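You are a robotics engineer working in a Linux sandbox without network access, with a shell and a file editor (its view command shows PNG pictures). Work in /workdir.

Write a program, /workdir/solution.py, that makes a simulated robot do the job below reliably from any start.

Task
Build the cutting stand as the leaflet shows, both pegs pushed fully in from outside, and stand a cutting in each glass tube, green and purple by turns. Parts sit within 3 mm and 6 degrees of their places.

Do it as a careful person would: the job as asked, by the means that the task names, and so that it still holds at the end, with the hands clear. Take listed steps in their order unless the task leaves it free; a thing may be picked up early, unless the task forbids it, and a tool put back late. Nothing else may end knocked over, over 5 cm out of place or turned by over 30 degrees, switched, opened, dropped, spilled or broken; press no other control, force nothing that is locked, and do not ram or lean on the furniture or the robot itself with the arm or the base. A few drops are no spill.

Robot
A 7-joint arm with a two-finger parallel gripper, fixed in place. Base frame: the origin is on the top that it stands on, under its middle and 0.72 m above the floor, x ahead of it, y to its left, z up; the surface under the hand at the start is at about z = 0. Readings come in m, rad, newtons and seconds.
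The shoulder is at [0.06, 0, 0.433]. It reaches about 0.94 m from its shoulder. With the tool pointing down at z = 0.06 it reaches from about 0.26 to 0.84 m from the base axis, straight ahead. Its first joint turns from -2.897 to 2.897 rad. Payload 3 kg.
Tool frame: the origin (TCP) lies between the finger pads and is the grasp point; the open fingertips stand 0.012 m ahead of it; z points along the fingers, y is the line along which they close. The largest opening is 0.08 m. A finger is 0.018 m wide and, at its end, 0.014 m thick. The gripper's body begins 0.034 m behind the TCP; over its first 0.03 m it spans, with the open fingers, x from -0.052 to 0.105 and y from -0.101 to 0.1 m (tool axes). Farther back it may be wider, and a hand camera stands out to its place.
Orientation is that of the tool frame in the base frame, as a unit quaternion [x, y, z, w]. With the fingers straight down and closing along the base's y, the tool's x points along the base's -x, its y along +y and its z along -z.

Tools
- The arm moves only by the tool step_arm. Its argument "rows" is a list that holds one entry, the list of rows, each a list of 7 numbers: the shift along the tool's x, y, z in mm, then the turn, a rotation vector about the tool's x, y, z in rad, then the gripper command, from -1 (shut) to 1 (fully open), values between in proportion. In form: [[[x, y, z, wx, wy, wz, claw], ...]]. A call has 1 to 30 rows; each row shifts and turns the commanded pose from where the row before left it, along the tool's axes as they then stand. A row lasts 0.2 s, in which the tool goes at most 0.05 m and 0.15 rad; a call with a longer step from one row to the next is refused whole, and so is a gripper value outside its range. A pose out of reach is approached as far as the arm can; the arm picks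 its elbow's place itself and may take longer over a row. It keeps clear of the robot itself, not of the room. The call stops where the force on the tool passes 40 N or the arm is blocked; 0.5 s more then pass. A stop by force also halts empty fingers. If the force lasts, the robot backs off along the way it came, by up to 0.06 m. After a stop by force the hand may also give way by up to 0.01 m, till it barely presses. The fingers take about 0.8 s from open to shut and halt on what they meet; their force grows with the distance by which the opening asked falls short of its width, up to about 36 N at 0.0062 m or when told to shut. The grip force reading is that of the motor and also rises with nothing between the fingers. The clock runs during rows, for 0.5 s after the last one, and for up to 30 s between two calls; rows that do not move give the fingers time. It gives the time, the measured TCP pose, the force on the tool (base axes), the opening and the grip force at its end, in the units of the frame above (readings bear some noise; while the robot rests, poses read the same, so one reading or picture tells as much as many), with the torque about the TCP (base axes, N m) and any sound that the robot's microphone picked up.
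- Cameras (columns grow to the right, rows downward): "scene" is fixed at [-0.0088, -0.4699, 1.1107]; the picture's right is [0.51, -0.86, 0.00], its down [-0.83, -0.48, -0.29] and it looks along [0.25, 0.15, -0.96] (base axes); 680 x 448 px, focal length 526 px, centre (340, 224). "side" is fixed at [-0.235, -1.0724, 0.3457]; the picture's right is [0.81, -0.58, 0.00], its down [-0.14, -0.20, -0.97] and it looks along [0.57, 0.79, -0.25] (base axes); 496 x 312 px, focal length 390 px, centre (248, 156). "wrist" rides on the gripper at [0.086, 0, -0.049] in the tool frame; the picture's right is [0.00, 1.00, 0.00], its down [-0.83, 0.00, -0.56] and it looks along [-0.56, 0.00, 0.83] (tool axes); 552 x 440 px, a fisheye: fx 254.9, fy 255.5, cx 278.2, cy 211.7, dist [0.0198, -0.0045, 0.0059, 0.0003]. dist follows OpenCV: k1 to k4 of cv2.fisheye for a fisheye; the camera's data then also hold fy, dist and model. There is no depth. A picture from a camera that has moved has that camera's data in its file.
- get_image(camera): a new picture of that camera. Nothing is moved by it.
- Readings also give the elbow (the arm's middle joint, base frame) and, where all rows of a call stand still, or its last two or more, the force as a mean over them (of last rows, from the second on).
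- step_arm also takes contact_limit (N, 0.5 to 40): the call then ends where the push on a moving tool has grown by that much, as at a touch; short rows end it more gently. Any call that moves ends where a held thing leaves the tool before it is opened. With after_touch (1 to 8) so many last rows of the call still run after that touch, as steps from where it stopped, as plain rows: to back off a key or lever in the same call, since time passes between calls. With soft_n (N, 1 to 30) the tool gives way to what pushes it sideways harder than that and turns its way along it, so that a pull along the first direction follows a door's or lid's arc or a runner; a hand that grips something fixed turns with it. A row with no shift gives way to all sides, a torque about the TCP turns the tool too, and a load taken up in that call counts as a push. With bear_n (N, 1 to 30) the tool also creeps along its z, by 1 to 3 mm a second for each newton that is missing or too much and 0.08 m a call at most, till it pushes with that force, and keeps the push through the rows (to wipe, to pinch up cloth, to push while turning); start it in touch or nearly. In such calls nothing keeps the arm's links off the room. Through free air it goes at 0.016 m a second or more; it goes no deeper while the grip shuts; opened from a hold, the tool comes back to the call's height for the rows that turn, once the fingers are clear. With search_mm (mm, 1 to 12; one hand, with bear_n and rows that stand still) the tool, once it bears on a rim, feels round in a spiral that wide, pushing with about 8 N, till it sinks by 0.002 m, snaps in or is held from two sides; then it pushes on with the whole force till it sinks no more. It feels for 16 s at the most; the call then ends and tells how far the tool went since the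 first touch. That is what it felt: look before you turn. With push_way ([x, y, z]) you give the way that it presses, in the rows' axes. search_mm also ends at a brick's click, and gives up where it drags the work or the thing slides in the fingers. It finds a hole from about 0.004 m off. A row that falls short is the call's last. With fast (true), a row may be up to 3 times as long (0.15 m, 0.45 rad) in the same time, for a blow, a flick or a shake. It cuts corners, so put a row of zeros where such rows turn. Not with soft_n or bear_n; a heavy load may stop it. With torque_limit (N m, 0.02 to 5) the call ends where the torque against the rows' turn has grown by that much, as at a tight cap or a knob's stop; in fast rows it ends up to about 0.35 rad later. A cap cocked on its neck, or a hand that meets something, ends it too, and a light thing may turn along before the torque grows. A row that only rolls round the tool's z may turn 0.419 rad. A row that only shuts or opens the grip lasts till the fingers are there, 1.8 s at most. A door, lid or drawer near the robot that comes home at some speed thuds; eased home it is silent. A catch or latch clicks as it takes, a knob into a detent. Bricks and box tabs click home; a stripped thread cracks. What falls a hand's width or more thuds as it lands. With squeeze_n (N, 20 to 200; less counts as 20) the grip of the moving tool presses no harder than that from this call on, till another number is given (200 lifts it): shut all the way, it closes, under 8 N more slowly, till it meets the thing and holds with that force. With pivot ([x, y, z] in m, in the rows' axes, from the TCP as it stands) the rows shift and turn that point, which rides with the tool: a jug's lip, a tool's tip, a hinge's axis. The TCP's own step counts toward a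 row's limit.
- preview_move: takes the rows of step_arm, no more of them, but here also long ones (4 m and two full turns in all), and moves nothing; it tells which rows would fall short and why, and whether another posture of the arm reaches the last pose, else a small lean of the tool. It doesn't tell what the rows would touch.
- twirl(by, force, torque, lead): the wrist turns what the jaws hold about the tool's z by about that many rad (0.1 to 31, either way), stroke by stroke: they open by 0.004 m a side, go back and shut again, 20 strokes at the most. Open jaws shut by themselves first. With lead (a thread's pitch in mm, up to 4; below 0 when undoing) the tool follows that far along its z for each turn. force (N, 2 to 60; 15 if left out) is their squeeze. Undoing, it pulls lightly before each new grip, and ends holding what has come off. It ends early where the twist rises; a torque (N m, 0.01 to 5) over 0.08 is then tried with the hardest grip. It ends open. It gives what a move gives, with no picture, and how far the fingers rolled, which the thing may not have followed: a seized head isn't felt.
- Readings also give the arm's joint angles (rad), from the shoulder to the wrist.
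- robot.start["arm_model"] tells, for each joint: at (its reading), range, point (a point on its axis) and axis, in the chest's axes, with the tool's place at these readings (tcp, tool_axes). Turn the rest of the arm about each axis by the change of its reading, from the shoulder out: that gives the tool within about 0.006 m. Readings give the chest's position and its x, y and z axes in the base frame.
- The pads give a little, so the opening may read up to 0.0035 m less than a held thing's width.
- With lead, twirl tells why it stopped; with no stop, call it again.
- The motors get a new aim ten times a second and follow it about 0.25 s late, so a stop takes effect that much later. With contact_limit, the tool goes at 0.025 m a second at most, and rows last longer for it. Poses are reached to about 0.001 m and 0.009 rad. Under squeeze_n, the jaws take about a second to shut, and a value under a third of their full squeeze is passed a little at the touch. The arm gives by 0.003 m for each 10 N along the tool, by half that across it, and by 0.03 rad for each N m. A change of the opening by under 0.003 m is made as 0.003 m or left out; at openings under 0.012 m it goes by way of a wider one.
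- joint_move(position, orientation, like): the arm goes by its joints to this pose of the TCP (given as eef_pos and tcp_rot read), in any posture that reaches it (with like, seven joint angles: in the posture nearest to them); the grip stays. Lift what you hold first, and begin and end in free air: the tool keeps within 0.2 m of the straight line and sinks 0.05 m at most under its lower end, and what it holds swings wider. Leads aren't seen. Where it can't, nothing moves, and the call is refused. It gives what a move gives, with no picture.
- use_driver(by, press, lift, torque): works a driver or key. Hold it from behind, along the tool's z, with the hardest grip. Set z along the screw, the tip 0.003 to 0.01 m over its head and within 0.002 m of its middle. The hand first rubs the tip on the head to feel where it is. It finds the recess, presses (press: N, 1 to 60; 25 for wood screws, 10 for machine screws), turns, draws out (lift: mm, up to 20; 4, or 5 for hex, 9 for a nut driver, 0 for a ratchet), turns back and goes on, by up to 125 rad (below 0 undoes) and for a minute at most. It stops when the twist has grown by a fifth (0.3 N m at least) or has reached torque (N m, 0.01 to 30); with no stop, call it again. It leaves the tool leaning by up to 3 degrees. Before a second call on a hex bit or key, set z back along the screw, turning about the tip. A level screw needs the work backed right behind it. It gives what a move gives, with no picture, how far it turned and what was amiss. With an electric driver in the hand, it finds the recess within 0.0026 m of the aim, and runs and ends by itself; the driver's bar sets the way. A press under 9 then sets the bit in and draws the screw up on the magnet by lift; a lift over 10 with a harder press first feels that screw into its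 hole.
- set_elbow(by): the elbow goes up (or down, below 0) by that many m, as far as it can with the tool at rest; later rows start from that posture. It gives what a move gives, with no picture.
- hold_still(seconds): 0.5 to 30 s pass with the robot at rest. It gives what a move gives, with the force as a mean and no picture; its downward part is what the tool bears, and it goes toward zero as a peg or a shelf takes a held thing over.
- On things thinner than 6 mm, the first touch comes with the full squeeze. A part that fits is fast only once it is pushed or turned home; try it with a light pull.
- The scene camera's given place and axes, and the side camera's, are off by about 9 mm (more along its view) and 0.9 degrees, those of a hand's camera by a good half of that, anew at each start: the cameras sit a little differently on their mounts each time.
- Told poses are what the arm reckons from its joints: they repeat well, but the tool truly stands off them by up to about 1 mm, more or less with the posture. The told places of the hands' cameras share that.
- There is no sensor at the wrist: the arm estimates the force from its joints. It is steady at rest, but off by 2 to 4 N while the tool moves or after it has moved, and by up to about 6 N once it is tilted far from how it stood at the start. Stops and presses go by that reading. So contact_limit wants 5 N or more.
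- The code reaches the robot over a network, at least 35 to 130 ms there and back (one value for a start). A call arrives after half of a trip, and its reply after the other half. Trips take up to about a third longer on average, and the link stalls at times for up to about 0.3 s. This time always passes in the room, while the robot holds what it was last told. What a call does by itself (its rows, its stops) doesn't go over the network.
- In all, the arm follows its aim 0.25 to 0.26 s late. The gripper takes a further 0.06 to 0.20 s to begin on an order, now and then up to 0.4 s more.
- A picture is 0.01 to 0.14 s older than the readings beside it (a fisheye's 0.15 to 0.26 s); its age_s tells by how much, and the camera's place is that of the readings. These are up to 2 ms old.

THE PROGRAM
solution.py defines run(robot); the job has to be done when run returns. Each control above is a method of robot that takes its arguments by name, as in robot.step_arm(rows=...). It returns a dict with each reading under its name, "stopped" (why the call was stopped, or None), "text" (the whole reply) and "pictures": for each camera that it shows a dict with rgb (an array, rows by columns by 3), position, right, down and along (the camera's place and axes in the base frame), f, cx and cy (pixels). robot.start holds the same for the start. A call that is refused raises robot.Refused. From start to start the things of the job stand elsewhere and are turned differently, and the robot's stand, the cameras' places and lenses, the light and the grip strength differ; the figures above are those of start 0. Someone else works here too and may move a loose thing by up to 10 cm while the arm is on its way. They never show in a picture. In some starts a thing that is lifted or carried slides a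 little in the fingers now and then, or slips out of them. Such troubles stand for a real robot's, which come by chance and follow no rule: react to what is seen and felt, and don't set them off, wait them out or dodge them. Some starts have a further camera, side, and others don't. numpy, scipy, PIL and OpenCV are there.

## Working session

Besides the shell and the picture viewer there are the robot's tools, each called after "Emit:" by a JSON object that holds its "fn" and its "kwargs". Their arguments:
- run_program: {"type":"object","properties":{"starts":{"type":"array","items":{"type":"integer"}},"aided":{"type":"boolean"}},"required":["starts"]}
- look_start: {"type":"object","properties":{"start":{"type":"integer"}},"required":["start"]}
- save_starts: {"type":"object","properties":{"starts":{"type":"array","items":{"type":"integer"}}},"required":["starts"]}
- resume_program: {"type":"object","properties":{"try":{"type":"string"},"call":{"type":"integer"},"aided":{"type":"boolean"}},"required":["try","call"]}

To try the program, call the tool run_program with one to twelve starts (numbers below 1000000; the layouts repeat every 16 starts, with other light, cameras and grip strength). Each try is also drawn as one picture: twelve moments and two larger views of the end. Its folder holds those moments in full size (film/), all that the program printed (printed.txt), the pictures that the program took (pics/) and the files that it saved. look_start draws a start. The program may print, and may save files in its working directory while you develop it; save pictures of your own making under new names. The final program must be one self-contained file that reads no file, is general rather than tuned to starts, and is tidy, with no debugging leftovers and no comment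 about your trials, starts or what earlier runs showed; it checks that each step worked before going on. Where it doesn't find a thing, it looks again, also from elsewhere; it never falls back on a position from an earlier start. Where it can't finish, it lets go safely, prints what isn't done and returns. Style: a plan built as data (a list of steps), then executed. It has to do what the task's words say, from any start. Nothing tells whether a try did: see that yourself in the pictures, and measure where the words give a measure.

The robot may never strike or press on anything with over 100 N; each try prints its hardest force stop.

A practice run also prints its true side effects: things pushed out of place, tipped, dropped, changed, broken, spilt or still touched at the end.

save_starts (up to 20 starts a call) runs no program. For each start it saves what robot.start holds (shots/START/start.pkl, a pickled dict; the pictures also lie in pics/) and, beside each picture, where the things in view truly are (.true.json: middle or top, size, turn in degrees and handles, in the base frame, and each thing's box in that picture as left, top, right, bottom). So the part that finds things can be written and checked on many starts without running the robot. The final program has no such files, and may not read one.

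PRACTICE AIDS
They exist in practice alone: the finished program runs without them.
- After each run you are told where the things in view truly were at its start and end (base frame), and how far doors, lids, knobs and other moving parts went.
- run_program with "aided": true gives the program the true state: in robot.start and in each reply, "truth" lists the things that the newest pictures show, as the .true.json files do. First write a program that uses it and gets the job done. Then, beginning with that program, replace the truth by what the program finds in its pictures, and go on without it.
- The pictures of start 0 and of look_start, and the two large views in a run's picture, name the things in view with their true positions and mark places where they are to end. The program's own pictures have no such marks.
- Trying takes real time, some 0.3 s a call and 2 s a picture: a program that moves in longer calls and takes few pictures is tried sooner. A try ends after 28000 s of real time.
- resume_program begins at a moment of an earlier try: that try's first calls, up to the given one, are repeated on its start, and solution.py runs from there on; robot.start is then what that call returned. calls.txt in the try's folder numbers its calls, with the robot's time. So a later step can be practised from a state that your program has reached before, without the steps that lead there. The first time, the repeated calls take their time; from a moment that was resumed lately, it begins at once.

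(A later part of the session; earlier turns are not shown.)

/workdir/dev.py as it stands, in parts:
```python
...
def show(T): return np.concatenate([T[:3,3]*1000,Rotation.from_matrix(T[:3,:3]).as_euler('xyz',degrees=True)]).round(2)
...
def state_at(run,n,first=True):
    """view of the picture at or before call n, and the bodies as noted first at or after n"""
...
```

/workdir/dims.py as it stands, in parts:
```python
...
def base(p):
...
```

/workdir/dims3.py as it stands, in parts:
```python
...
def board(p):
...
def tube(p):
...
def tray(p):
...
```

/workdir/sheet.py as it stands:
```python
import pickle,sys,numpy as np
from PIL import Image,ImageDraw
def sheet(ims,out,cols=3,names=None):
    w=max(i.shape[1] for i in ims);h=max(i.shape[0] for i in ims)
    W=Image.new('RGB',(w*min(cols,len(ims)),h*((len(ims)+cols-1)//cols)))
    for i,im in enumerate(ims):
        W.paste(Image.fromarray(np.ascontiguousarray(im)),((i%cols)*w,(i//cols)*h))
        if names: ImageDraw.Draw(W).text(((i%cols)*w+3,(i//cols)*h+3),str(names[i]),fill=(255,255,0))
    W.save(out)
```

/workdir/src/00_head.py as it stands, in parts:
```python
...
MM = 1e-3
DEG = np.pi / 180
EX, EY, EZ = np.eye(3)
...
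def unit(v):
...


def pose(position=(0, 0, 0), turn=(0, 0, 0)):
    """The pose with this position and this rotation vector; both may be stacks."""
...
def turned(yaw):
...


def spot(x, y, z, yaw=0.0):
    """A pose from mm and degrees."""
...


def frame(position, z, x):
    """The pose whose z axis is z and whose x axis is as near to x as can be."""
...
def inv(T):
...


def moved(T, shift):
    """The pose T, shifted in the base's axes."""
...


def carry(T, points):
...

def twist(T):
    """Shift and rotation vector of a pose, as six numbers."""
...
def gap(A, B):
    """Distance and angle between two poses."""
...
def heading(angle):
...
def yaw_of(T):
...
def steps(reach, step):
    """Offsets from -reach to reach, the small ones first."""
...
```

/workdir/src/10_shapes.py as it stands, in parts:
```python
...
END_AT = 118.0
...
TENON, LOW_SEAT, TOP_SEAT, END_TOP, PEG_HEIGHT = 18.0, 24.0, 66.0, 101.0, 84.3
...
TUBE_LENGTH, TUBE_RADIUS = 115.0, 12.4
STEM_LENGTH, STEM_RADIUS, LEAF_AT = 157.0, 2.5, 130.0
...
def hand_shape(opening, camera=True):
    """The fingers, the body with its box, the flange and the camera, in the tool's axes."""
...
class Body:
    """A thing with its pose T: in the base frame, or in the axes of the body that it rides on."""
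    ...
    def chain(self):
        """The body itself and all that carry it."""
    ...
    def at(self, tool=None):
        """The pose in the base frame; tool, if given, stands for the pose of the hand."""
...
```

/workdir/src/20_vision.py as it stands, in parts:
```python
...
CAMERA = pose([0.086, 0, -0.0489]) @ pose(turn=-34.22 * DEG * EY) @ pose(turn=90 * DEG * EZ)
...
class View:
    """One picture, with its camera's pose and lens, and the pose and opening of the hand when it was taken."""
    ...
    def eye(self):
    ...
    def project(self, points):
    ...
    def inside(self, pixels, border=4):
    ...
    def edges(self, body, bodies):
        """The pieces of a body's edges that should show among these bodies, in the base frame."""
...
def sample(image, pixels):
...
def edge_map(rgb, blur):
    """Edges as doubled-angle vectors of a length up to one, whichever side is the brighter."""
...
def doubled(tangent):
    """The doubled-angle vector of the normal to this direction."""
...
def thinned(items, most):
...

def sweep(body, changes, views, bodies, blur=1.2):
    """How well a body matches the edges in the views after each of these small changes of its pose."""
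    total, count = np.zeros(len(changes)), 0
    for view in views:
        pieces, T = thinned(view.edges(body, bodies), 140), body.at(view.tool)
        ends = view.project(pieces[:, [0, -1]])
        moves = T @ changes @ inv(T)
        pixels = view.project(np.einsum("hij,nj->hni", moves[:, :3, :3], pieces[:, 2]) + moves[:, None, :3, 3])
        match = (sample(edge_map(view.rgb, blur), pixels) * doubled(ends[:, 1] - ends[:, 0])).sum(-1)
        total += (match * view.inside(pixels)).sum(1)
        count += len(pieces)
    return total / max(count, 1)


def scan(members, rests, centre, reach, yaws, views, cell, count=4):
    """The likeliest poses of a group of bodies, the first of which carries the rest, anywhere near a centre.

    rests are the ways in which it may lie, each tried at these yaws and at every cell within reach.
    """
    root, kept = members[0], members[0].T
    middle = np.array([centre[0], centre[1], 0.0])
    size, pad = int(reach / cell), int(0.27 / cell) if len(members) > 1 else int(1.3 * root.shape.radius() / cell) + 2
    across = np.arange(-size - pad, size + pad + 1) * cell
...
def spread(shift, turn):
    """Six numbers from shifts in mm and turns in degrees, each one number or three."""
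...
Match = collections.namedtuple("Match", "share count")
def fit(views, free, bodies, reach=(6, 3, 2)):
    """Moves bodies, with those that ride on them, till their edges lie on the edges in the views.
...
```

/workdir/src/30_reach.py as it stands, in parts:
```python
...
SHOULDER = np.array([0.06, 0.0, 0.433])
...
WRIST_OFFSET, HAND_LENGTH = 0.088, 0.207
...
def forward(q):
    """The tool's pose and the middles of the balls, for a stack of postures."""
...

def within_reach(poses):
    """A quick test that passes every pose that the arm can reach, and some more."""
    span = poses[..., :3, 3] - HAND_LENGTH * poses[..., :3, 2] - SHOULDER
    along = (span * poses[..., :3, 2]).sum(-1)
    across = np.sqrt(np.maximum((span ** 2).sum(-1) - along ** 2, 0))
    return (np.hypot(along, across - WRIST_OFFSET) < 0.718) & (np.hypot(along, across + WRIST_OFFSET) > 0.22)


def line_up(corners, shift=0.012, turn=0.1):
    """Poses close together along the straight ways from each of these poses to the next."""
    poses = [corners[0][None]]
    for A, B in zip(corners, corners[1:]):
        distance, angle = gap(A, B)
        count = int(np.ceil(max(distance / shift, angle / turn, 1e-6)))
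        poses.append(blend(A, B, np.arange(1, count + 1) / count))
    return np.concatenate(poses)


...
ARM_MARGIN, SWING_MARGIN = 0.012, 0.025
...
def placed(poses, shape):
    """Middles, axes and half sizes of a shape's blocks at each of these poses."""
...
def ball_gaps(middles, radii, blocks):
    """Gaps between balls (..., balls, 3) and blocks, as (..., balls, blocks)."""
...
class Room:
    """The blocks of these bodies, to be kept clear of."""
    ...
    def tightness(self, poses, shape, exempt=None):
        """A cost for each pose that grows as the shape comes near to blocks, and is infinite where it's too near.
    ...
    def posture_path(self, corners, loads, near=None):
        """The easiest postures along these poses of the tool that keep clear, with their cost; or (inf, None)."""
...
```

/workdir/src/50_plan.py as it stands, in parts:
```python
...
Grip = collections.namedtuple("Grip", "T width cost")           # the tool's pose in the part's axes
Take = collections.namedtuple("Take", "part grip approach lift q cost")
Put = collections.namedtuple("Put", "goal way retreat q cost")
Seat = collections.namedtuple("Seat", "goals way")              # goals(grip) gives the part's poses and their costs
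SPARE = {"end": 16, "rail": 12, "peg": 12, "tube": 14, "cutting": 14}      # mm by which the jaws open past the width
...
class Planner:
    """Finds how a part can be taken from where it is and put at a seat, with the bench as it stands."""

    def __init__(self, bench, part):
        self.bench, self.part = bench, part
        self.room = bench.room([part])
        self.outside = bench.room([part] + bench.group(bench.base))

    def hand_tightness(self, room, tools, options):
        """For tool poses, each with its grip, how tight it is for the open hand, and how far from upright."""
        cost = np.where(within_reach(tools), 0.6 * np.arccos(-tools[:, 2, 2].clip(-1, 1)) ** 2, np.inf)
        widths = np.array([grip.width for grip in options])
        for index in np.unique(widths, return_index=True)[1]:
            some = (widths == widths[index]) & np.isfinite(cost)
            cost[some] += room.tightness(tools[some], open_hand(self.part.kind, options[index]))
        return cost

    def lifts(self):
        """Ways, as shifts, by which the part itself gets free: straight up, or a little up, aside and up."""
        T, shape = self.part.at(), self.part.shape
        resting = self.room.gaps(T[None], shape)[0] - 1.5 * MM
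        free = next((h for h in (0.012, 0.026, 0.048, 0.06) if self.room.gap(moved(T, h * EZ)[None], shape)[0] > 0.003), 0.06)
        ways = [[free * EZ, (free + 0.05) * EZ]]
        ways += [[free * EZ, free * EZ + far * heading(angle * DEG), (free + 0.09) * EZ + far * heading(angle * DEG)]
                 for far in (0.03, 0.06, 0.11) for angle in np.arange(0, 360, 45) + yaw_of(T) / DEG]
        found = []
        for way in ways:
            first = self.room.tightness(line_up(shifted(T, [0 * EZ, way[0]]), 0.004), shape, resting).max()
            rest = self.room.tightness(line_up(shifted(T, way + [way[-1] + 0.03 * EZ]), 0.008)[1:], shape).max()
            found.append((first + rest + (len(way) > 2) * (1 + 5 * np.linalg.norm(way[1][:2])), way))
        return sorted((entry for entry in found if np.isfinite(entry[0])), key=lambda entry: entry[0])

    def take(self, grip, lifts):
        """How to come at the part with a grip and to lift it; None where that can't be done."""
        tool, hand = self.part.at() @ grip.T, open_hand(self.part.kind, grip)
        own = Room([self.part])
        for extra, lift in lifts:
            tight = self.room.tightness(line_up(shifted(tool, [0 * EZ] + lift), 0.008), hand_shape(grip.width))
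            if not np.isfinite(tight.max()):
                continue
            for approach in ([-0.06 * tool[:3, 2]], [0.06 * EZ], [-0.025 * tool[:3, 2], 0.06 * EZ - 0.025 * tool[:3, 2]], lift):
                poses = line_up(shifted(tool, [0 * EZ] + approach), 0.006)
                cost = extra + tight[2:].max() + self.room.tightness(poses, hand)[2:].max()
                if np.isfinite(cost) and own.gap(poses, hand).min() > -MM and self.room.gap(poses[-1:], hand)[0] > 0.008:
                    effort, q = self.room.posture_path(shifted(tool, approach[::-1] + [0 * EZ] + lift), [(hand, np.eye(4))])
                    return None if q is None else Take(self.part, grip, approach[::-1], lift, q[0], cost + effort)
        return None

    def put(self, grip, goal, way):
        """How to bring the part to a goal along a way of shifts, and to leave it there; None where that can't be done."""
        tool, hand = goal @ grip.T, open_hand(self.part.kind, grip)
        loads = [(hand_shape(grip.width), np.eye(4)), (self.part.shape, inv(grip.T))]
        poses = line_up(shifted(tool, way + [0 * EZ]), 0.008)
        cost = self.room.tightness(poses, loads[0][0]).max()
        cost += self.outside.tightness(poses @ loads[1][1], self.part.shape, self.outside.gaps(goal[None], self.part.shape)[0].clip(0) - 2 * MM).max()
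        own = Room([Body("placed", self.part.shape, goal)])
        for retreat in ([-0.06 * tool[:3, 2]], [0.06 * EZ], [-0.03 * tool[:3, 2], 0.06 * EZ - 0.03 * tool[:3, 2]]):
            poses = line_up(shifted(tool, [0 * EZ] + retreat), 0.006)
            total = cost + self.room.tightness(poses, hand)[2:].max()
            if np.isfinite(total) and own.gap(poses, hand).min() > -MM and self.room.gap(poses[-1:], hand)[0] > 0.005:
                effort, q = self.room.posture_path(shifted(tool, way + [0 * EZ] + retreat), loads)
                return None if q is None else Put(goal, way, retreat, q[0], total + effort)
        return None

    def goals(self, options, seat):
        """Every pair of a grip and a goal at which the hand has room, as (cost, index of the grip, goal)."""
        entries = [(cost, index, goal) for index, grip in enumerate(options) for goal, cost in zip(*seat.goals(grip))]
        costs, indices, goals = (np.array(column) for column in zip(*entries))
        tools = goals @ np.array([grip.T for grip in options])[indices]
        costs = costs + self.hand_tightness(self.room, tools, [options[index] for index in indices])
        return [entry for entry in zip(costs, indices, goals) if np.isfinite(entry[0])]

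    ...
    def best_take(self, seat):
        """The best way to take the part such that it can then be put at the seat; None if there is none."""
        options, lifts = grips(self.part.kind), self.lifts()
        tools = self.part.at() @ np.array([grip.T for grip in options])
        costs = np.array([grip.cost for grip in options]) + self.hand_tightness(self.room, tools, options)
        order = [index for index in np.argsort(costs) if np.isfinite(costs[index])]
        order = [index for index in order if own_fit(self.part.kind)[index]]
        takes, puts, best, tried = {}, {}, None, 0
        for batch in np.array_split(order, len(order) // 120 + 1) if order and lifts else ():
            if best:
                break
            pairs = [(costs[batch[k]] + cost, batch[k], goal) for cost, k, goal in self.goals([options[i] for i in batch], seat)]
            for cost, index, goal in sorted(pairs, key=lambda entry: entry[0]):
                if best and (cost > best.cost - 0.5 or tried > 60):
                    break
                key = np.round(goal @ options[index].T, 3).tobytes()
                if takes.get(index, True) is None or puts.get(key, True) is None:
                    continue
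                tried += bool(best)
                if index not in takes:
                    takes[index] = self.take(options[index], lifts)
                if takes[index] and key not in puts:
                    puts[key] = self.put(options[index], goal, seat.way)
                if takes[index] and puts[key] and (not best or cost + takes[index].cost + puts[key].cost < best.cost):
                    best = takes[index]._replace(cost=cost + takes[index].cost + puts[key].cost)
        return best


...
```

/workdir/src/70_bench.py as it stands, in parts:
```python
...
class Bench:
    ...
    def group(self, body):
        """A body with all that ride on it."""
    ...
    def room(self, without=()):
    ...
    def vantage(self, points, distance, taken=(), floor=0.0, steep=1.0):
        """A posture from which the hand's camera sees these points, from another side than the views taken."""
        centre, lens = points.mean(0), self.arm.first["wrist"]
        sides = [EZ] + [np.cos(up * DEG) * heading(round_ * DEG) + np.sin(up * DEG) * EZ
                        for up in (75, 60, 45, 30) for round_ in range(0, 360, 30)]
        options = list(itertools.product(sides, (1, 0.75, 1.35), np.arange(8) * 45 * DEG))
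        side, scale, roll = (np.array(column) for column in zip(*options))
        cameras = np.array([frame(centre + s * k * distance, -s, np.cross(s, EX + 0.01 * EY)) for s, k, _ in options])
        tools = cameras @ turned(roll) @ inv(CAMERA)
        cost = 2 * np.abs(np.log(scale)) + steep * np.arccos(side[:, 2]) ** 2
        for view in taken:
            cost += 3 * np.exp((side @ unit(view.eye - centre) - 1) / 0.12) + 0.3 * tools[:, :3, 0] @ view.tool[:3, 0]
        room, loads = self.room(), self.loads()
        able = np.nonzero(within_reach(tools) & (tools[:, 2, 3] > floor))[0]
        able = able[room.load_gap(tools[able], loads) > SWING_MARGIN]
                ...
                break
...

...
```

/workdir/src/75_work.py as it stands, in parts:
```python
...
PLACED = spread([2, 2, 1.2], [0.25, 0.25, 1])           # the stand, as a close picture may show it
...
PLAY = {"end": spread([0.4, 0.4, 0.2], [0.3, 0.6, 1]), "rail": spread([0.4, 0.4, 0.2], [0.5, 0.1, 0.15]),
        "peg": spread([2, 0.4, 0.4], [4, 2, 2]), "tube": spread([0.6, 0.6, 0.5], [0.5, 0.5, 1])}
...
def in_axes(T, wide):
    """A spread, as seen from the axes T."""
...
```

View /workdir/v/a.png

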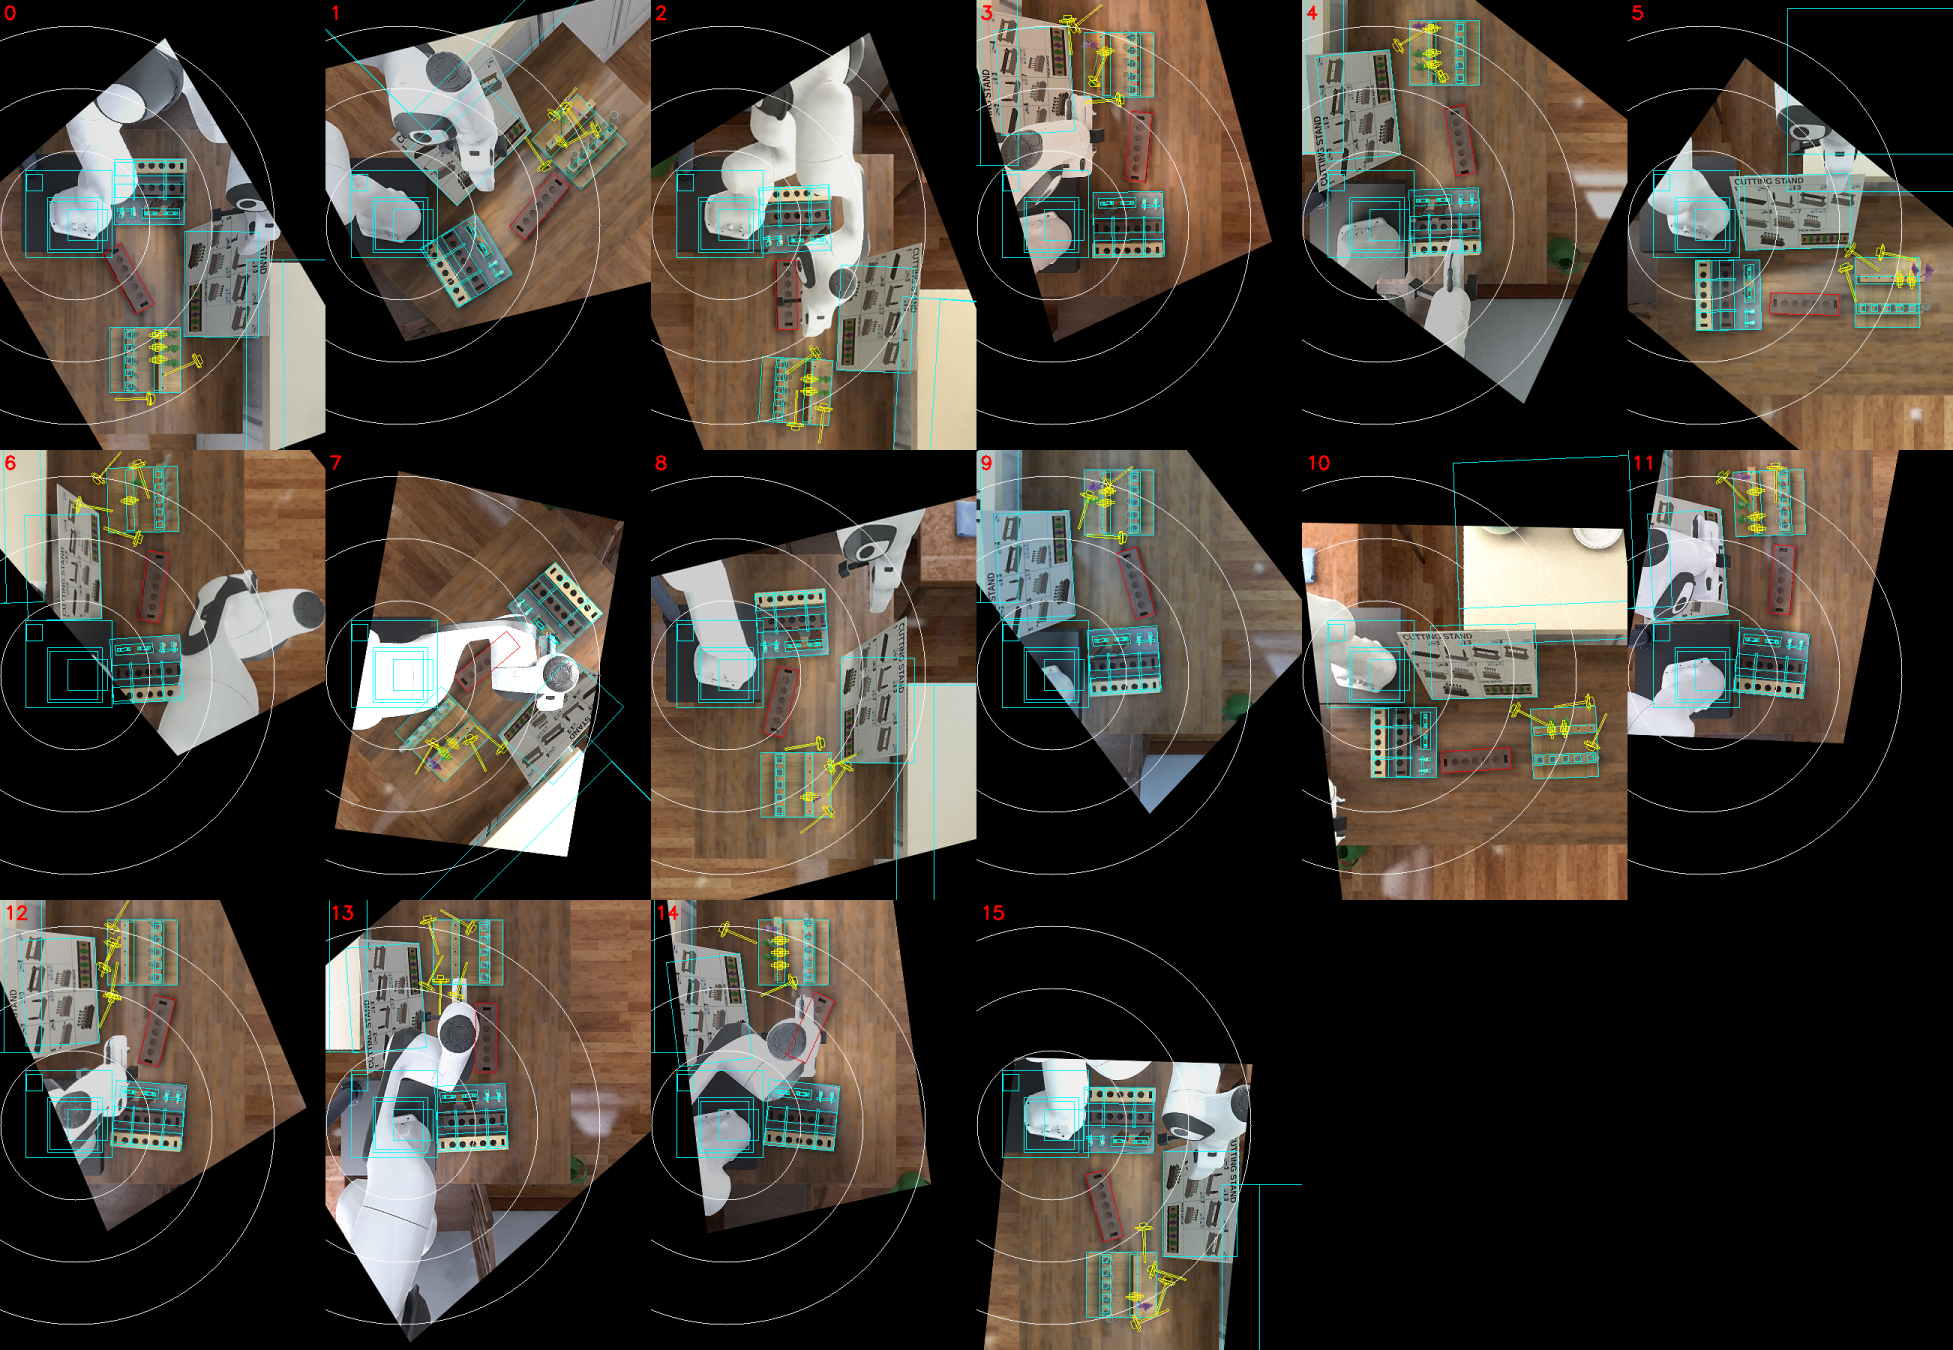

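```bash
cd /workdir && cp -r src src_008 && cat > src/40_arm.py <<'E'


# ---------------------------------------------------------------- driving the arm

WIDEST = 0.08
ROW_TIME = 0.2


class Arm:
    """The robot's controls, in terms of poses in the base frame."""

    def __init__(self, robot):
        self.robot = robot
        self.hand = Body("hand", None)
        self.mounts = collections.defaultdict(Mount)
        self._note(robot.start)
        self.aim = self.T       # the commanded pose, from which the next rows go on
        self.opening = min(self.width, WIDEST)
        self.first = {name: self._view(name, picture) for name, picture in robot.start["pictures"].items()}
        self.at_rest = True

    @property
    def T(self):
        return self.hand.T

    def _note(self, reply):
        self.hand.T = pose(reply["eef_pos"])
        self.hand.T[:3, :3] = Rotation.from_quat(reply["tcp_rot"]).as_matrix()
        self.q, self.stopped = np.array(reply["joint angles"], float), reply.get("stopped")
        self.width, self.squeeze = reply["width"], reply["grasp_force"]
        self.force = np.array(reply["force"], float)  # dev
        self.hand.shape = hand_shape(round(self.width, 3))
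        self.at_rest = False

    def _view(self, camera, picture):
        return View(picture, self.mounts[camera], self.T, round(self.width, 3))

    def _send(self, moves, **options):
        claw = float(np.clip(2 * self.opening / WIDEST - 1, -1, 1))
        rows = [[float(v) for v in move * [1e3, 1e3, 1e3, 1, 1, 1]] + [claw] for move in moves]
        self._note(self.robot.step_arm(rows=[rows], **options))

    def _arrived(self, aim):
        """Notes the commanded pose, unless the tool has stayed far from it."""
        distance, angle = gap(self.T, aim)
        near = distance < 0.005 and angle < 0.04
        self.aim = aim if near else self.T
        return near

    def glide(self, corners, speed=0.06, touch=None, rest=False, **options):
        """Goes straight from pose to pose; touch (N) ends it at a contact. Tells whether it got there."""
        way = [self.aim] + list(corners)
        poses = line_up(way, speed * ROW_TIME, 0.06)
        moves = [twist(move) for move in inv(poses[:-1]) @ poses[1:]] + [np.zeros(6)] * (2 if rest else 0)
        if touch:
            options["contact_limit"] = touch
        for some in np.array_split(np.array(moves), -(-len(moves) // 30)):
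            self._send(some, **options)
            if self.stopped:
                poses = line_up(way, 0.0003, 0.003)
                self._arrived(poses[np.argmin(((poses - self.T)[:, :3] ** 2 @ [0.01, 0.01, 0.01, 1]).sum(1))])
                return False
        self.at_rest = rest
        return self._arrived(way[-1])

    def jaws(self, opening, squeeze=None):
        self.opening = min(opening, WIDEST)
        self._send(np.zeros((3, 6)), **({"squeeze_n": squeeze} if squeeze else {}))
        self.at_rest = True

    def swing(self, q):
        """Goes by its joints to this posture. Tells whether the robot took the order."""
        T = forward(q)[0]
        try:
            self._note(self.robot.joint_move(position=T[:3, 3].tolist(), like=q.tolist(),
                                             orientation=Rotation.from_matrix(T[:3, :3]).as_quat().tolist()))
        except self.robot.Refused:
            return False
        self._arrived(T)
        return True

    def look(self, camera="wrist"):
        if not self.at_rest:
            self._send(np.zeros((1, 6)))
            self.at_rest = True
        view = self._view(camera, self.robot.get_image(camera=camera)["pictures"][camera])
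        self.hand.T = view.tool
        return view
E
python - <<'E'
import re
p='/workdir/src/20_vision.py'; s=open(p).read()
a=s.index('def sweep('); b=s.index('def scan(')
s=s[:a]+'''def sweep(body, changes, views, bodies):
    """How well a body and its riders match the edges in the views after each of these small changes of its pose."""
    total, count = np.zeros(len(changes)), 0
    for view in views:
        pieces = thinned(np.concatenate([view.edges(b, bodies) for b in bodies if body in b.chain()]), 120)
        if not len(pieces):
            continue
        ends, T = view.project(pieces[:, [0, -1]]), body.at(view.tool)
        moves = T @ changes @ inv(T)
        pixels = view.project(pieces[:, 2] @ moves[:, :3, :3].transpose(0, 2, 1) + moves[:, None, :3, 3])
        match = (sample(edge_map(view.rgb, 1.5), pixels) * doubled(ends[:, 1] - ends[:, 0])).sum(-1)
        total += (match * view.inside(pixels)).sum(1)
        count += len(pieces)
    return total / max(count, 1)


'''+s[b:]
s+='''

def pooled(found):
    count = sum(match.count for match in found.values())
    return Match(sum(match.share * match.count for match in found.values()) / max(count, 1), count)


def mixes(shifts, turns):
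    """Every mix of shifts (mm) along the three axes and turns (degrees) about them, the small ones first."""
    x = np.array(list(itertools.product(*map(np.atleast_1d, shifts + turns))), float)
    x = x[np.argsort(((x / np.maximum(np.abs(x).max(0), 1e-9)) ** 2).sum(1), kind="stable")]
    return pose(x[:, :3] * MM, x[:, 3:] * DEG)


def track(body, expected, wide, jumps, views, bodies, riders=()):
    """Measures a body that is either near its expected pose or has made one of these jumps from there.

    riders are further entries for fit. Gives the match, and whether it has jumped.
    """
    things = [body] + [thing for thing, _, _ in riders]
    before = [thing.T for thing in things]
    jump = jumps[np.argmax(sweep(body, jumps, views, bodies) * np.linspace(1, 0.85, len(jumps)))]
    trials = []
    for change, looser, handicap in ((np.eye(4), 1, 0), (jump, 3, 0.1)):
        for thing, T in zip(things, [before[0] @ change] + before[1:]):
            thing.T = T
        match = pooled(fit(views, [(body, expected @ change, looser * wide), *riders], bodies, (4, 3, 2, 2)))
        trials.append((match.share * match.count / (match.count + 3) - handicap, match, [thing.T for thing in things]))
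    jumped = trials[1][0] > trials[0][0]
    _, match, poses = trials[int(jumped)]
    for thing, T in zip(things, poses):
        thing.T = T
    return match, jumped
'''
open(p,'w').write(s)
E
cat > t21.py <<'E'
from dev import *
SHOVES = mixes([steps(20, 1), steps(5, 1), 0], [0, 0, steps(1.5, 0.5)])
SLIDES = mixes([steps(6, 1.5), 0, steps(6, 1.5)], [0, steps(12, 0.5), 0])
IN_HAND = spread([0.35, 0.3, 0.35], [0.3, 0.3, 0.3])
run=sys.argv[1]
for n in map(int,sys.argv[2:]):
    v,B=state_at(run,n); base=[b for b in B if b.name=='base'][0]; held=[b for b in B if b.par=='hand']
    t=time.time(); out=[]
    for p in held:
        T0=p.T.copy(); m,j=track(p,p.T,in_axes(p.T,IN_HAND),inv(p.T)@SLIDES@p.T,[v],B); out+=[p.name,round(m.share,2),m.count,j,show(p.T)-show(T0)]
    T0=base.T.copy(); L=turned(yaw_of(base.T))@spot(0,0,22); L[:2,3]=base.T[:2,3]
    m,j=track(base,L,PLACED,SHOVES,[v],B,[(b,b.T,PLAY[b.kind]) for b in B if b.parent is base])
    print(n,*out,'| stand',round(m.share,2),m.count,j,show(inv(T0)@base.T),round(time.time()-t,2))
E
python t21.py 008_start14 160 166 168 170 174 185 188 194 196 198 202; python t21.py 008_start3 161 170 172 174 178 189 192
```

```text
160 peg 0.9 23 False [ 0.01 -0.01 -0.01 -0.03 -0.01  0.05] | stand 0.79 105 False [-0.03  0.02 -0.14  0.   -0.02  0.01] 0.3
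166 peg 0.87 22 False [ 0.   -0.01  0.   -0.01  0.01  0.04] | stand 0.87 97 False [ 0.02  0.04 -0.13  0.01 -0.01 -0.01] 0.27
168 peg 0.8 18 False [ 0.   -0.01  0.01  0.01  0.    0.  ] | stand 0.59 118 True [-2.43  0.2  -0.13  0.19 -0.2  -0.  ] 0.28
170 peg 0.47 9 False [0.   0.02 0.   0.   0.01 0.01] | stand 0.68 113 True [-13.92   0.11  -0.13   0.09  -0.1    0.02] 0.27
174 | stand 0.86 170 True [-7.9   0.09  0.69 -0.01  0.28 -0.02] 0.24
185 peg 0.83 26 False [ 0.01  0.   -0.01 -0.01  0.01 -0.01] | stand 0.88 126 True [-6.89  0.2  -0.03  0.03 -0.03 -0.01] 0.28
188 peg 0.92 20 True [ 0.47  0.    1.71  0.   -1.2  -0.05] | stand 0.67 108 False [-1.57  0.01 -0.1   0.03  0.04  0.01] 0.28
194 peg 0.77 22 False [ 0.    0.    0.   -0.01 -0.01  0.  ] | stand 0.75 107 True [-3.03  0.25  0.15  0.14 -0.14 -0.02] 0.28
196 peg 0.84 18 False [ 0.01  0.    0.    0.   -0.01  0.01] | stand 0.52 113 False [-0.    0.02 -0.04  0.01  0.01  0.  ] 0.28
198 peg 0.55 10 False [ 0.    0.    0.    0.01  0.   -0.01] | stand 0.48 136 True [-16.8    0.51  -0.26   0.38   0.31  -0.  ] 0.28
202 | stand 0.83 112 True [20.01  0.25  0.79  0.11 -0.31 -0.04] 0.24
161 peg 0.85 26 False [ 0.02  0.   -0.01  0.01  0.01 -0.02] | stand 0.85 98 False [-0.03 -0.03 -0.    0.01  0.02 -0.01] 0.29
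170 peg 0.8 24 False [-0.01  0.01  0.    0.02  0.01 -0.04] | stand 0.81 97 False [-0.07 -0.02 -0.06  0.01  0.   -0.02] 0.26
172 peg 0.89 16 False [-0.01  0.    0.01  0.01  0.   -0.02] | stand 0.61 99 True [-4.21  0.89  0.34  0.53  0.06 -0.04] 0.28
174 peg 0.68 10 False [ 0.    0.   -0.01  0.   -0.01  0.  ] | stand 0.39 120 False [-0.01  0.02 -0.01  0.    0.01  0.  ] 0.27
178 | stand 0.81 102 True [-19.36  -0.36   0.36  -0.24   0.19   0.02] 0.23
189 peg 0.79 26 False [-0.01  0.01  0.01 -0.02  0.02 -0.04] | stand 0.77 92 True [-19.1    0.32   0.3    0.27  -0.27   0.05] 0.23
192 peg 0.76 8 True [-0.4   0.12  0.07 -0.08 -5.02  0.04] | stand 0.6 84 True [-14.76  -0.09   0.03  -0.24  -0.06   0.1 ] 0.25
```

```bash
cd /workdir && cat > src/50_grips.py <<'E'


# ---------------------------------------------------------------- grips

# T is the tool's pose in the part's axes; the fingers come at the part with this opening and close to this width.
Grip = collections.namedtuple("Grip", "T width opening cost")
TIPS = {"end": [(0, 0, -TENON)], "rail": [(-END_AT, 0, -5), (END_AT, 0, -5)], "peg": [(24, 0, 0)],
        "tube": [(0, 0, 0)], "cutting": [(0, 0, 0)]}    # the points that go in first


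def grips_at(point, closing, tilt, width, cost, spare=14):
    """The two grips, one each way round, that point down the part's z and then lean about the closing direction."""
    T = frame(np.array(point) * MM, -EZ, np.cross(closing, -EZ)) @ pose(turn=tilt * DEG * EY)
    return [Grip(T @ turned(turn), width * MM, (width + spare) * MM, cost) for turn in (0, np.pi)]


def fingertip(tilt):
    """How far the fingers' lowest corner lies under the TCP, in mm, when the tool leans by so many degrees."""
    return 12 * np.cos(tilt * DEG) + 9.5 * np.abs(np.sin(tilt * DEG))


def poor_sight(kind, grip):
    """A cost for a grip with which the hand's camera sees the part's tips badly."""
    camera, tips = grip.T @ CAMERA, np.array(TIPS[kind]) * MM
    if kind == "rail":
        slots = carry(inv(camera), tips)
        return 1.2 * (np.abs(np.arctan2(slots[:, 1], slots[:, 2]) / DEG + 12).min() > 27)
    return (max(26 - np.arccos(unit(camera[:3, 3] - tips[0])[2]) / DEG, 0) / 12) ** 2


@functools.lru_cache(None)
def grips(kind):
    """All the grips that are worth trying on a kind of part."""
    found = []
    if kind == "end":
        for tilt in steps(90, 15):
            found += grips_at((0, 0, 86), EX, tilt, 11.8, 0, 16)
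            for x in steps(10, 2.5) if tilt else [0]:
                found += grips_at((x, 0, 88), EY, tilt, 28, 1 + abs(x) / 10)
    elif kind == "rail":
        for x, tilt, above in itertools.product(steps(96, 8), steps(50, 10), (-8.5, -3.5)):
            found += grips_at((x, 0, above + fingertip(tilt)), EY, tilt, 56, (x / 45) ** 2 + 1.5 * (above > -5), 12)
    elif kind == "peg":
        for tilt, back in itertools.product(steps(60, 15), (0, 3)):
            x = -2 - back - fingertip(90 - abs(tilt)) * (tilt <= 0) - 12 * (tilt > 0)
            found += grips_at((x, 0, fingertip(tilt) - 5.2), EY, tilt, 14, 0.1 * back, 12)
        for tilt in steps(75, 15):
            found += grips_at((4, 0, fingertip(tilt) - 5.2), EX, tilt, 39.5, 1, 12)
        return [grip._replace(T=pose(turn=quarter * np.pi / 2 * EX) @ grip.T) for quarter in range(4) for grip in found]
    else:
        for yaw, tilt in itertools.product(range(0, 180, 15), steps(90, 15)):
            found += grips_at((0, 0, TUBE_LENGTH - 13), heading(yaw * DEG), tilt, 2 * TUBE_RADIUS, 0)
    found = [grip._replace(cost=grip.cost + poor_sight(kind, grip)) for grip in found]
    if kind == "rail":
        found += [grip._replace(T=pose(turn=np.pi * EX) @ grip.T) for grip in found]
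    return found


def stem_tools(cutting, ways):
    """Poses of the tool in a cutting's axes. Each way gives, in mm and degrees: the height on the stem, the roll round
    it from straight above, the tilt towards the leaves, the skew, how far the fingers reach under the stem, and a turn.
    """
    height, roll, tilt, skew, under, turn = np.asarray(ways, float).T
    down = frame((0, 0, 0), EZ, 0.01 * EX - cutting.at()[2, :3])
    x = -6 * np.clip(tilt / 15, -1, 1)
    z = (fingertip(tilt) - under + x * np.sin(tilt * DEG)) / np.cos(tilt * DEG)
    return (down @ pose(np.outer(height * MM, EZ), np.outer(roll * DEG, EZ)) @ frame((0, 0, 0), EX, EZ)
            @ turned(skew * DEG) @ pose(turn=np.outer(tilt * DEG, EY)) @ pose(-MM * np.column_stack([x, 0 * x, z]))
            @ turned(np.pi * (turn > 0)))


def stem_grips(cutting):
    """Firm grips on a cutting's stem, with which it can be stood in a tube."""
    lying = abs(cutting.at()[2, 2]) < 0.7
    ways = np.array(list(itertools.product((116, 106, 94, 80), steps(16, 4) if lying else range(0, 360, 15),
                                           range(-60, 16, 15), [0], (4.5, 7, 10) if lying else [10], (0, 1))))
    costs = (116 - ways[:, 0]) / 30 + lying * np.abs(ways[:, 1]) / 20 + 0.12 * (10 - ways[:, 4])
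    return [Grip(T, 2 * STEM_RADIUS * MM, 0.016, cost) for T, cost in zip(stem_tools(cutting, ways), costs)]


def scant_grips(cutting, room):
    """The grips that find the most room on a cutting in a tight spot; they only serve to move it elsewhere."""
    draw, found = np.random.default_rng(0), []
    for skew, opening in ((6, 0.014), (28, 0.024)):
        hand, own = hand_shape(opening), Room([cutting])
        high = np.array([124, 35, 60, skew, 6, 1])
        low = np.array([6, -35, -60, -skew, 2, -1])
        ways = draw.uniform(low, high, (4000, 6))
        for scale in 0.1 * 0.65 ** np.arange(6):
            tools = cutting.at() @ stem_tools(cutting, ways)
            gaps = np.minimum((room.gaps(tools, hand, 0.012) - room.least.clip(-0.004)).min(1), own.gap(tools, hand) + 0.004)
            gaps = np.minimum(gaps, 0.3 * spare_reach(tools) - 0.002).clip(None, 0.004) + 0.3 * MM * ways[:, 4]
            best = ways[np.argsort(-gaps)[:50]]
            costs = 3 + skew / 20 - best[:, 4] / 3
            found += [Grip(T, 2 * STEM_RADIUS * MM, opening, cost) for T, cost in zip(stem_tools(cutting, best), costs)]
            ways = np.clip(np.repeat(best, 12, 0) + scale * (high - low) * draw.normal(size=(600, 6)), low, high)
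    return found


def pinched(kind, T, grip):
    """The pose in the tool's axes that a part at T takes as the pads close on it."""
    across = T[1, :3]
    if kind in ("tube", "cutting"):
        normal = T[:3, :3] @ unit(across * [1, 1, 0])
    else:
        normal = T[:3, :3] @ np.round(across)
    T = pose(turn=np.cross(normal, EY)) @ T
    return moved(T, -EY * carry(T, np.zeros(3) if kind == "cutting" else grip.T[:3, 3]))
E
rm src/50_plan.py; cat > src/55_plan.py <<'E'


# ---------------------------------------------------------------- ways to take a part and to put it

Take = collections.namedtuple("Take", "part grip approach lift q cost")
Put = collections.namedtuple("Put", "goal way retreat q cost")
Seat = collections.namedtuple("Seat", "goals way")      # goals(grip) gives the part's poses and their costs


def shifted(T, shifts):
    return [moved(T, shift) for shift in shifts]


class Planner:
    """Finds how a part can be taken from where it is and put at a seat, with the bench as it stands."""

    def __init__(self, bench, part):
        self.bench, self.part = bench, part
        self.room = bench.room([part])
        self.outside = bench.room([part] + bench.group(bench.base))
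        self.brush = (4 if part.kind == "cutting" else 1) * MM      # how far the part's blocks may be cut into

    def hand_tightness(self, tools, options):
        """For tool poses, each with its grip, how tight it is for the open hand, and how far from upright."""
        cost = np.where(spare_reach(tools) > 0, 0.6 * np.arccos(-tools[:, 2, 2].clip(-1, 1)) ** 2, np.inf)
        openings = np.array([grip.opening for grip in options])
        for opening in np.unique(openings):
            some = (openings == opening) & np.isfinite(cost)
            cost[some] += self.room.tightness(tools[some], hand_shape(opening))
        return cost

    def lifts(self):
        """Ways, as shifts, by which the part itself gets free: straight up, or a little up, aside and up."""
        T, shape = self.part.at(), self.part.shape
        resting = self.room.gaps(T[None], shape)[0].clip(None, 0) - 1.5 * self.brush

        def rise(shift, heights, clear):
            return next((shift + h * EZ for h in heights if self.room.gap(moved(T, shift + h * EZ)[None], shape)[0] > clear),
                        shift + heights[-1] * EZ)

        free = rise(0 * EZ, (0.012, 0.026, 0.048), 0.003)
        ways = [[free]] + [[free, free + far * heading(yaw_of(T) + angle * DEG)]
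                           for far in (0.03, 0.06, 0.11) for angle in range(0, 360, 45)]
        found = []
        for way in ways:
            way = way + [rise(way[-1], (0.05, 0.075, 0.1, 0.13), SWING_MARGIN)]
            poses = line_up(shifted(T, [0 * EZ] + way), 0.006)
            cost = self.room.tightness(poses, shape, resting).max() + self.room.tightness(poses[-1:], shape)[0]
            found.append((cost + (len(way) > 2) * (1 + 5 * np.linalg.norm(way[1][:2])), way))
        return sorted((entry for entry in found if np.isfinite(entry[0])), key=lambda entry: entry[0])

    def ways_out(self, tool, hand, T, more=()):
        """The ways, as shifts, by which the open hand gets clear of the part at T, each with its cost."""
        own, back = Room([Body("own", self.part.shape, T)]), -tool[:3, 2]
        for way in ([0.06 * back], [0.06 * EZ], [0.025 * back, 0.025 * back + 0.06 * EZ], *more):
            poses = line_up(shifted(tool, [0 * EZ] + way), 0.006)
            cost = self.room.tightness(poses, hand)[2:].max()
            if np.isfinite(cost) and own.gap(poses, hand).min() > -self.brush and self.room.gap(poses[-1:], hand)[0] > 0.005:
                yield cost, way

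    def take(self, grip, lifts):
        """How to come at the part with a grip and to lift it; None where that can't be done."""
        tool, hand = self.part.at() @ grip.T, hand_shape(grip.opening)
        for extra, lift in lifts:
            tight = self.room.tightness(line_up(shifted(tool, [0 * EZ] + lift), 0.008), hand_shape(grip.width))
            if np.isfinite(tight.max()):
                for cost, way in self.ways_out(tool, hand, self.part.at(), [lift]):
                    effort, q = self.room.posture_path(shifted(tool, way[::-1] + [0 * EZ] + lift), [(hand, np.eye(4))])
                    if q is not None:
                        return Take(self.part, grip, way[::-1], lift, q[0], extra + tight[2:].max() + cost + effort)
                return None
        return None

    def put(self, grip, goal, way):
        """How to bring the part to a goal along a way of shifts, and to leave it there; None where that can't be done."""
        tool, shape = goal @ grip.T, self.part.shape
        loads = [(hand_shape(grip.width), np.eye(4)), (shape, inv(grip.T))]
        poses = line_up(shifted(tool, way + [0 * EZ]), 0.008)
        resting = self.outside.gaps(goal[None], shape)[0].clip(0) - 2 * MM
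        tight = self.room.tightness(poses, loads[0][0]).max() + self.outside.tightness(poses @ loads[1][1], shape, resting).max()
        if np.isfinite(tight):
            for cost, retreat in self.ways_out(tool, hand_shape(grip.opening), goal):
                effort, q = self.room.posture_path(shifted(tool, way + [0 * EZ] + retreat), loads)
                return None if q is None else Put(goal, way, retreat, q[0], tight + cost + effort)
        return None

    def goals(self, options, seat):
        """Every pair of a grip and a goal at which the hand has room, as (cost, index of the grip, goal)."""
        entries = [(cost, index, goal) for index, grip in enumerate(options) for goal, cost in zip(*seat.goals(grip))]
        costs, indices, goals = (np.array(column) for column in zip(*entries))
        tools = goals @ np.array([grip.T for grip in options])[indices]
        costs = costs + self.hand_tightness(tools, [options[index] for index in indices])
        return [entry for entry in zip(costs, indices, goals) if np.isfinite(entry[0])]

    def best_put(self, options, seat):
        """The best of these grips for putting the part at a seat, and how to do it; (None, None) if none will do."""
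        grip, best = None, None
        for cost, index, goal in sorted(self.goals(options, seat), key=lambda entry: entry[0]):
            if best and cost > best.cost - 0.1:
                break
            put = self.put(options[index], goal, seat.way)
            if put and (not best or cost + put.cost < best.cost):
                grip, best = options[index], put._replace(cost=cost + put.cost)
        return grip, best

    def best_take(self, options, seat):
        """The best way to take the part such that it can then be put at the seat; None if there is none."""
        tools, lifts, own = self.part.at() @ np.array([grip.T for grip in options]), self.lifts(), Room([self.part])
        costs = np.array([grip.cost for grip in options]) + self.hand_tightness(tools, options)
        order = [index for index in np.argsort(costs)[:np.isfinite(costs).sum()]
                 if own.gap(tools[index, None], hand_shape(options[index].opening))[0] > MM - self.brush]
        takes, puts, best, tried = {}, {}, None, 0
        for batch in np.array_split(order, len(order) // 120 + 1) if order and lifts else ():
            if best:
                break
            pairs = [(costs[batch[k]] + cost, batch[k], goal) for cost, k, goal in self.goals([options[i] for i in batch], seat)]
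            for cost, index, goal in sorted(pairs, key=lambda entry: entry[0]):
                if best and (cost > best.cost - 0.5 or tried > 60):
                    break
                key = np.round(goal @ options[index].T, 3).tobytes()
                if takes.get(index, True) is None or puts.get(key, True) is None:
                    continue
                tried += bool(best)
                if index not in takes:
                    takes[index] = self.take(options[index], lifts)
                if takes[index] and key not in puts:
                    puts[key] = self.put(options[index], goal, seat.way)
                if takes[index] and puts[key] and (not best or cost + takes[index].cost + puts[key].cost < best.cost):
                    best = takes[index]._replace(cost=cost + takes[index].cost + puts[key].cost)
        return best

    def parking(self):
        """A seat on a free part of the table, from which the part can be taken anew."""
        bench, part = self.bench, self.part
        row = np.linspace(bench.tray.T[:3, 3], bench.board.T[:3, 3], 16)
        spots = (row[:, None] + np.outer(steps(0.24, 0.04), bench.board.T[:3, 1])).reshape(-1, 3) * [1, 1, 0]
        free = ball_gaps(spots[:, None] + 0.03 * EZ, np.zeros(1), bench.room([part, bench.table]).blocks).min((1, 2))
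        cost = ((np.linalg.norm(spots, axis=1) - 0.52) / 0.15) ** 2 + ((0.17 - free).clip(0) / 0.03) ** 2
        up = part.at()[2, :3]
        if part.kind != "cutting":
            ups = [np.round(up / np.abs(up).max() / 1.999)]
        else:
            ups = np.array([unit(up * [1, 1, 0])] if abs(up[2]) < 0.7 else [EX, -EX, EY, -EY]) + 0.08 * EZ
        goals, costs = [], []
        for up, index, yaw in itertools.product(ups, np.argsort(cost)[:4], np.arange(12) * 30 * DEG):
            T = turned(yaw) @ inv(frame((0, 0, 0), up, np.roll(up, 1)))
            middles, axes, half = placed(T[None], part.shape)
            lowest = (middles[:, 2] - (np.abs(axes[:, 2]) * half).sum(1)).min()
            goals.append(moved(T, spots[index] - middles[0] * [1, 1, 0] + (1.2 * MM - lowest) * EZ))
            costs.append(cost[index] - 30 * lowest + (part.kind == "cutting") * (1 + T[:3, 2] @ unit(spots[index])))
        return Seat(lambda grip: (goals, costs), [0.06 * EZ])
E
python - <<'E'
p='/workdir/src/30_reach.py'; s=open(p).read()
a=s.index('def within_reach('); b=s.index('def line_up(')
s=s[:a]+'''def spare_reach(poses):
    """By how much poses are within reach, by a quick test that passes all that the arm can reach, and some more."""
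    span = poses[..., :3, 3] - HAND_LENGTH * poses[..., :3, 2] - SHOULDER
    along = (span * poses[..., :3, 2]).sum(-1)
    across = np.sqrt(np.maximum((span ** 2).sum(-1) - along ** 2, 0))
    return np.minimum(0.718 - np.hypot(along, across - WRIST_OFFSET), np.hypot(along, across + WRIST_OFFSET) - 0.22)


'''+s[b:]
open(p,'w').write(s)
p='/workdir/src/70_bench.py'; s=open(p).read()
s=s.replace('within_reach(tools) &','(spare_reach(tools) > 0) &')
open(p,'w').write(s)
E
grep -n "poses)" src/30_reach.py | head
```

```text
82:def follow(q, poses):
95:def spare_reach(poses):
110:    return np.concatenate(poses)
124:    return (middle.reshape(-1, 3), np.repeat(poses[:, :3, :3], len(blocks), 0), np.tile(blocks[:, 3:], (len(poses), 1)))
169:        return gaps.reshape(len(poses), -1, len(self.extent)).min(1).clip(None, far)
176:        chunks = np.array_split(poses, len(poses) // 800 + 1)
217:                path = follow(options[0], poses)
```

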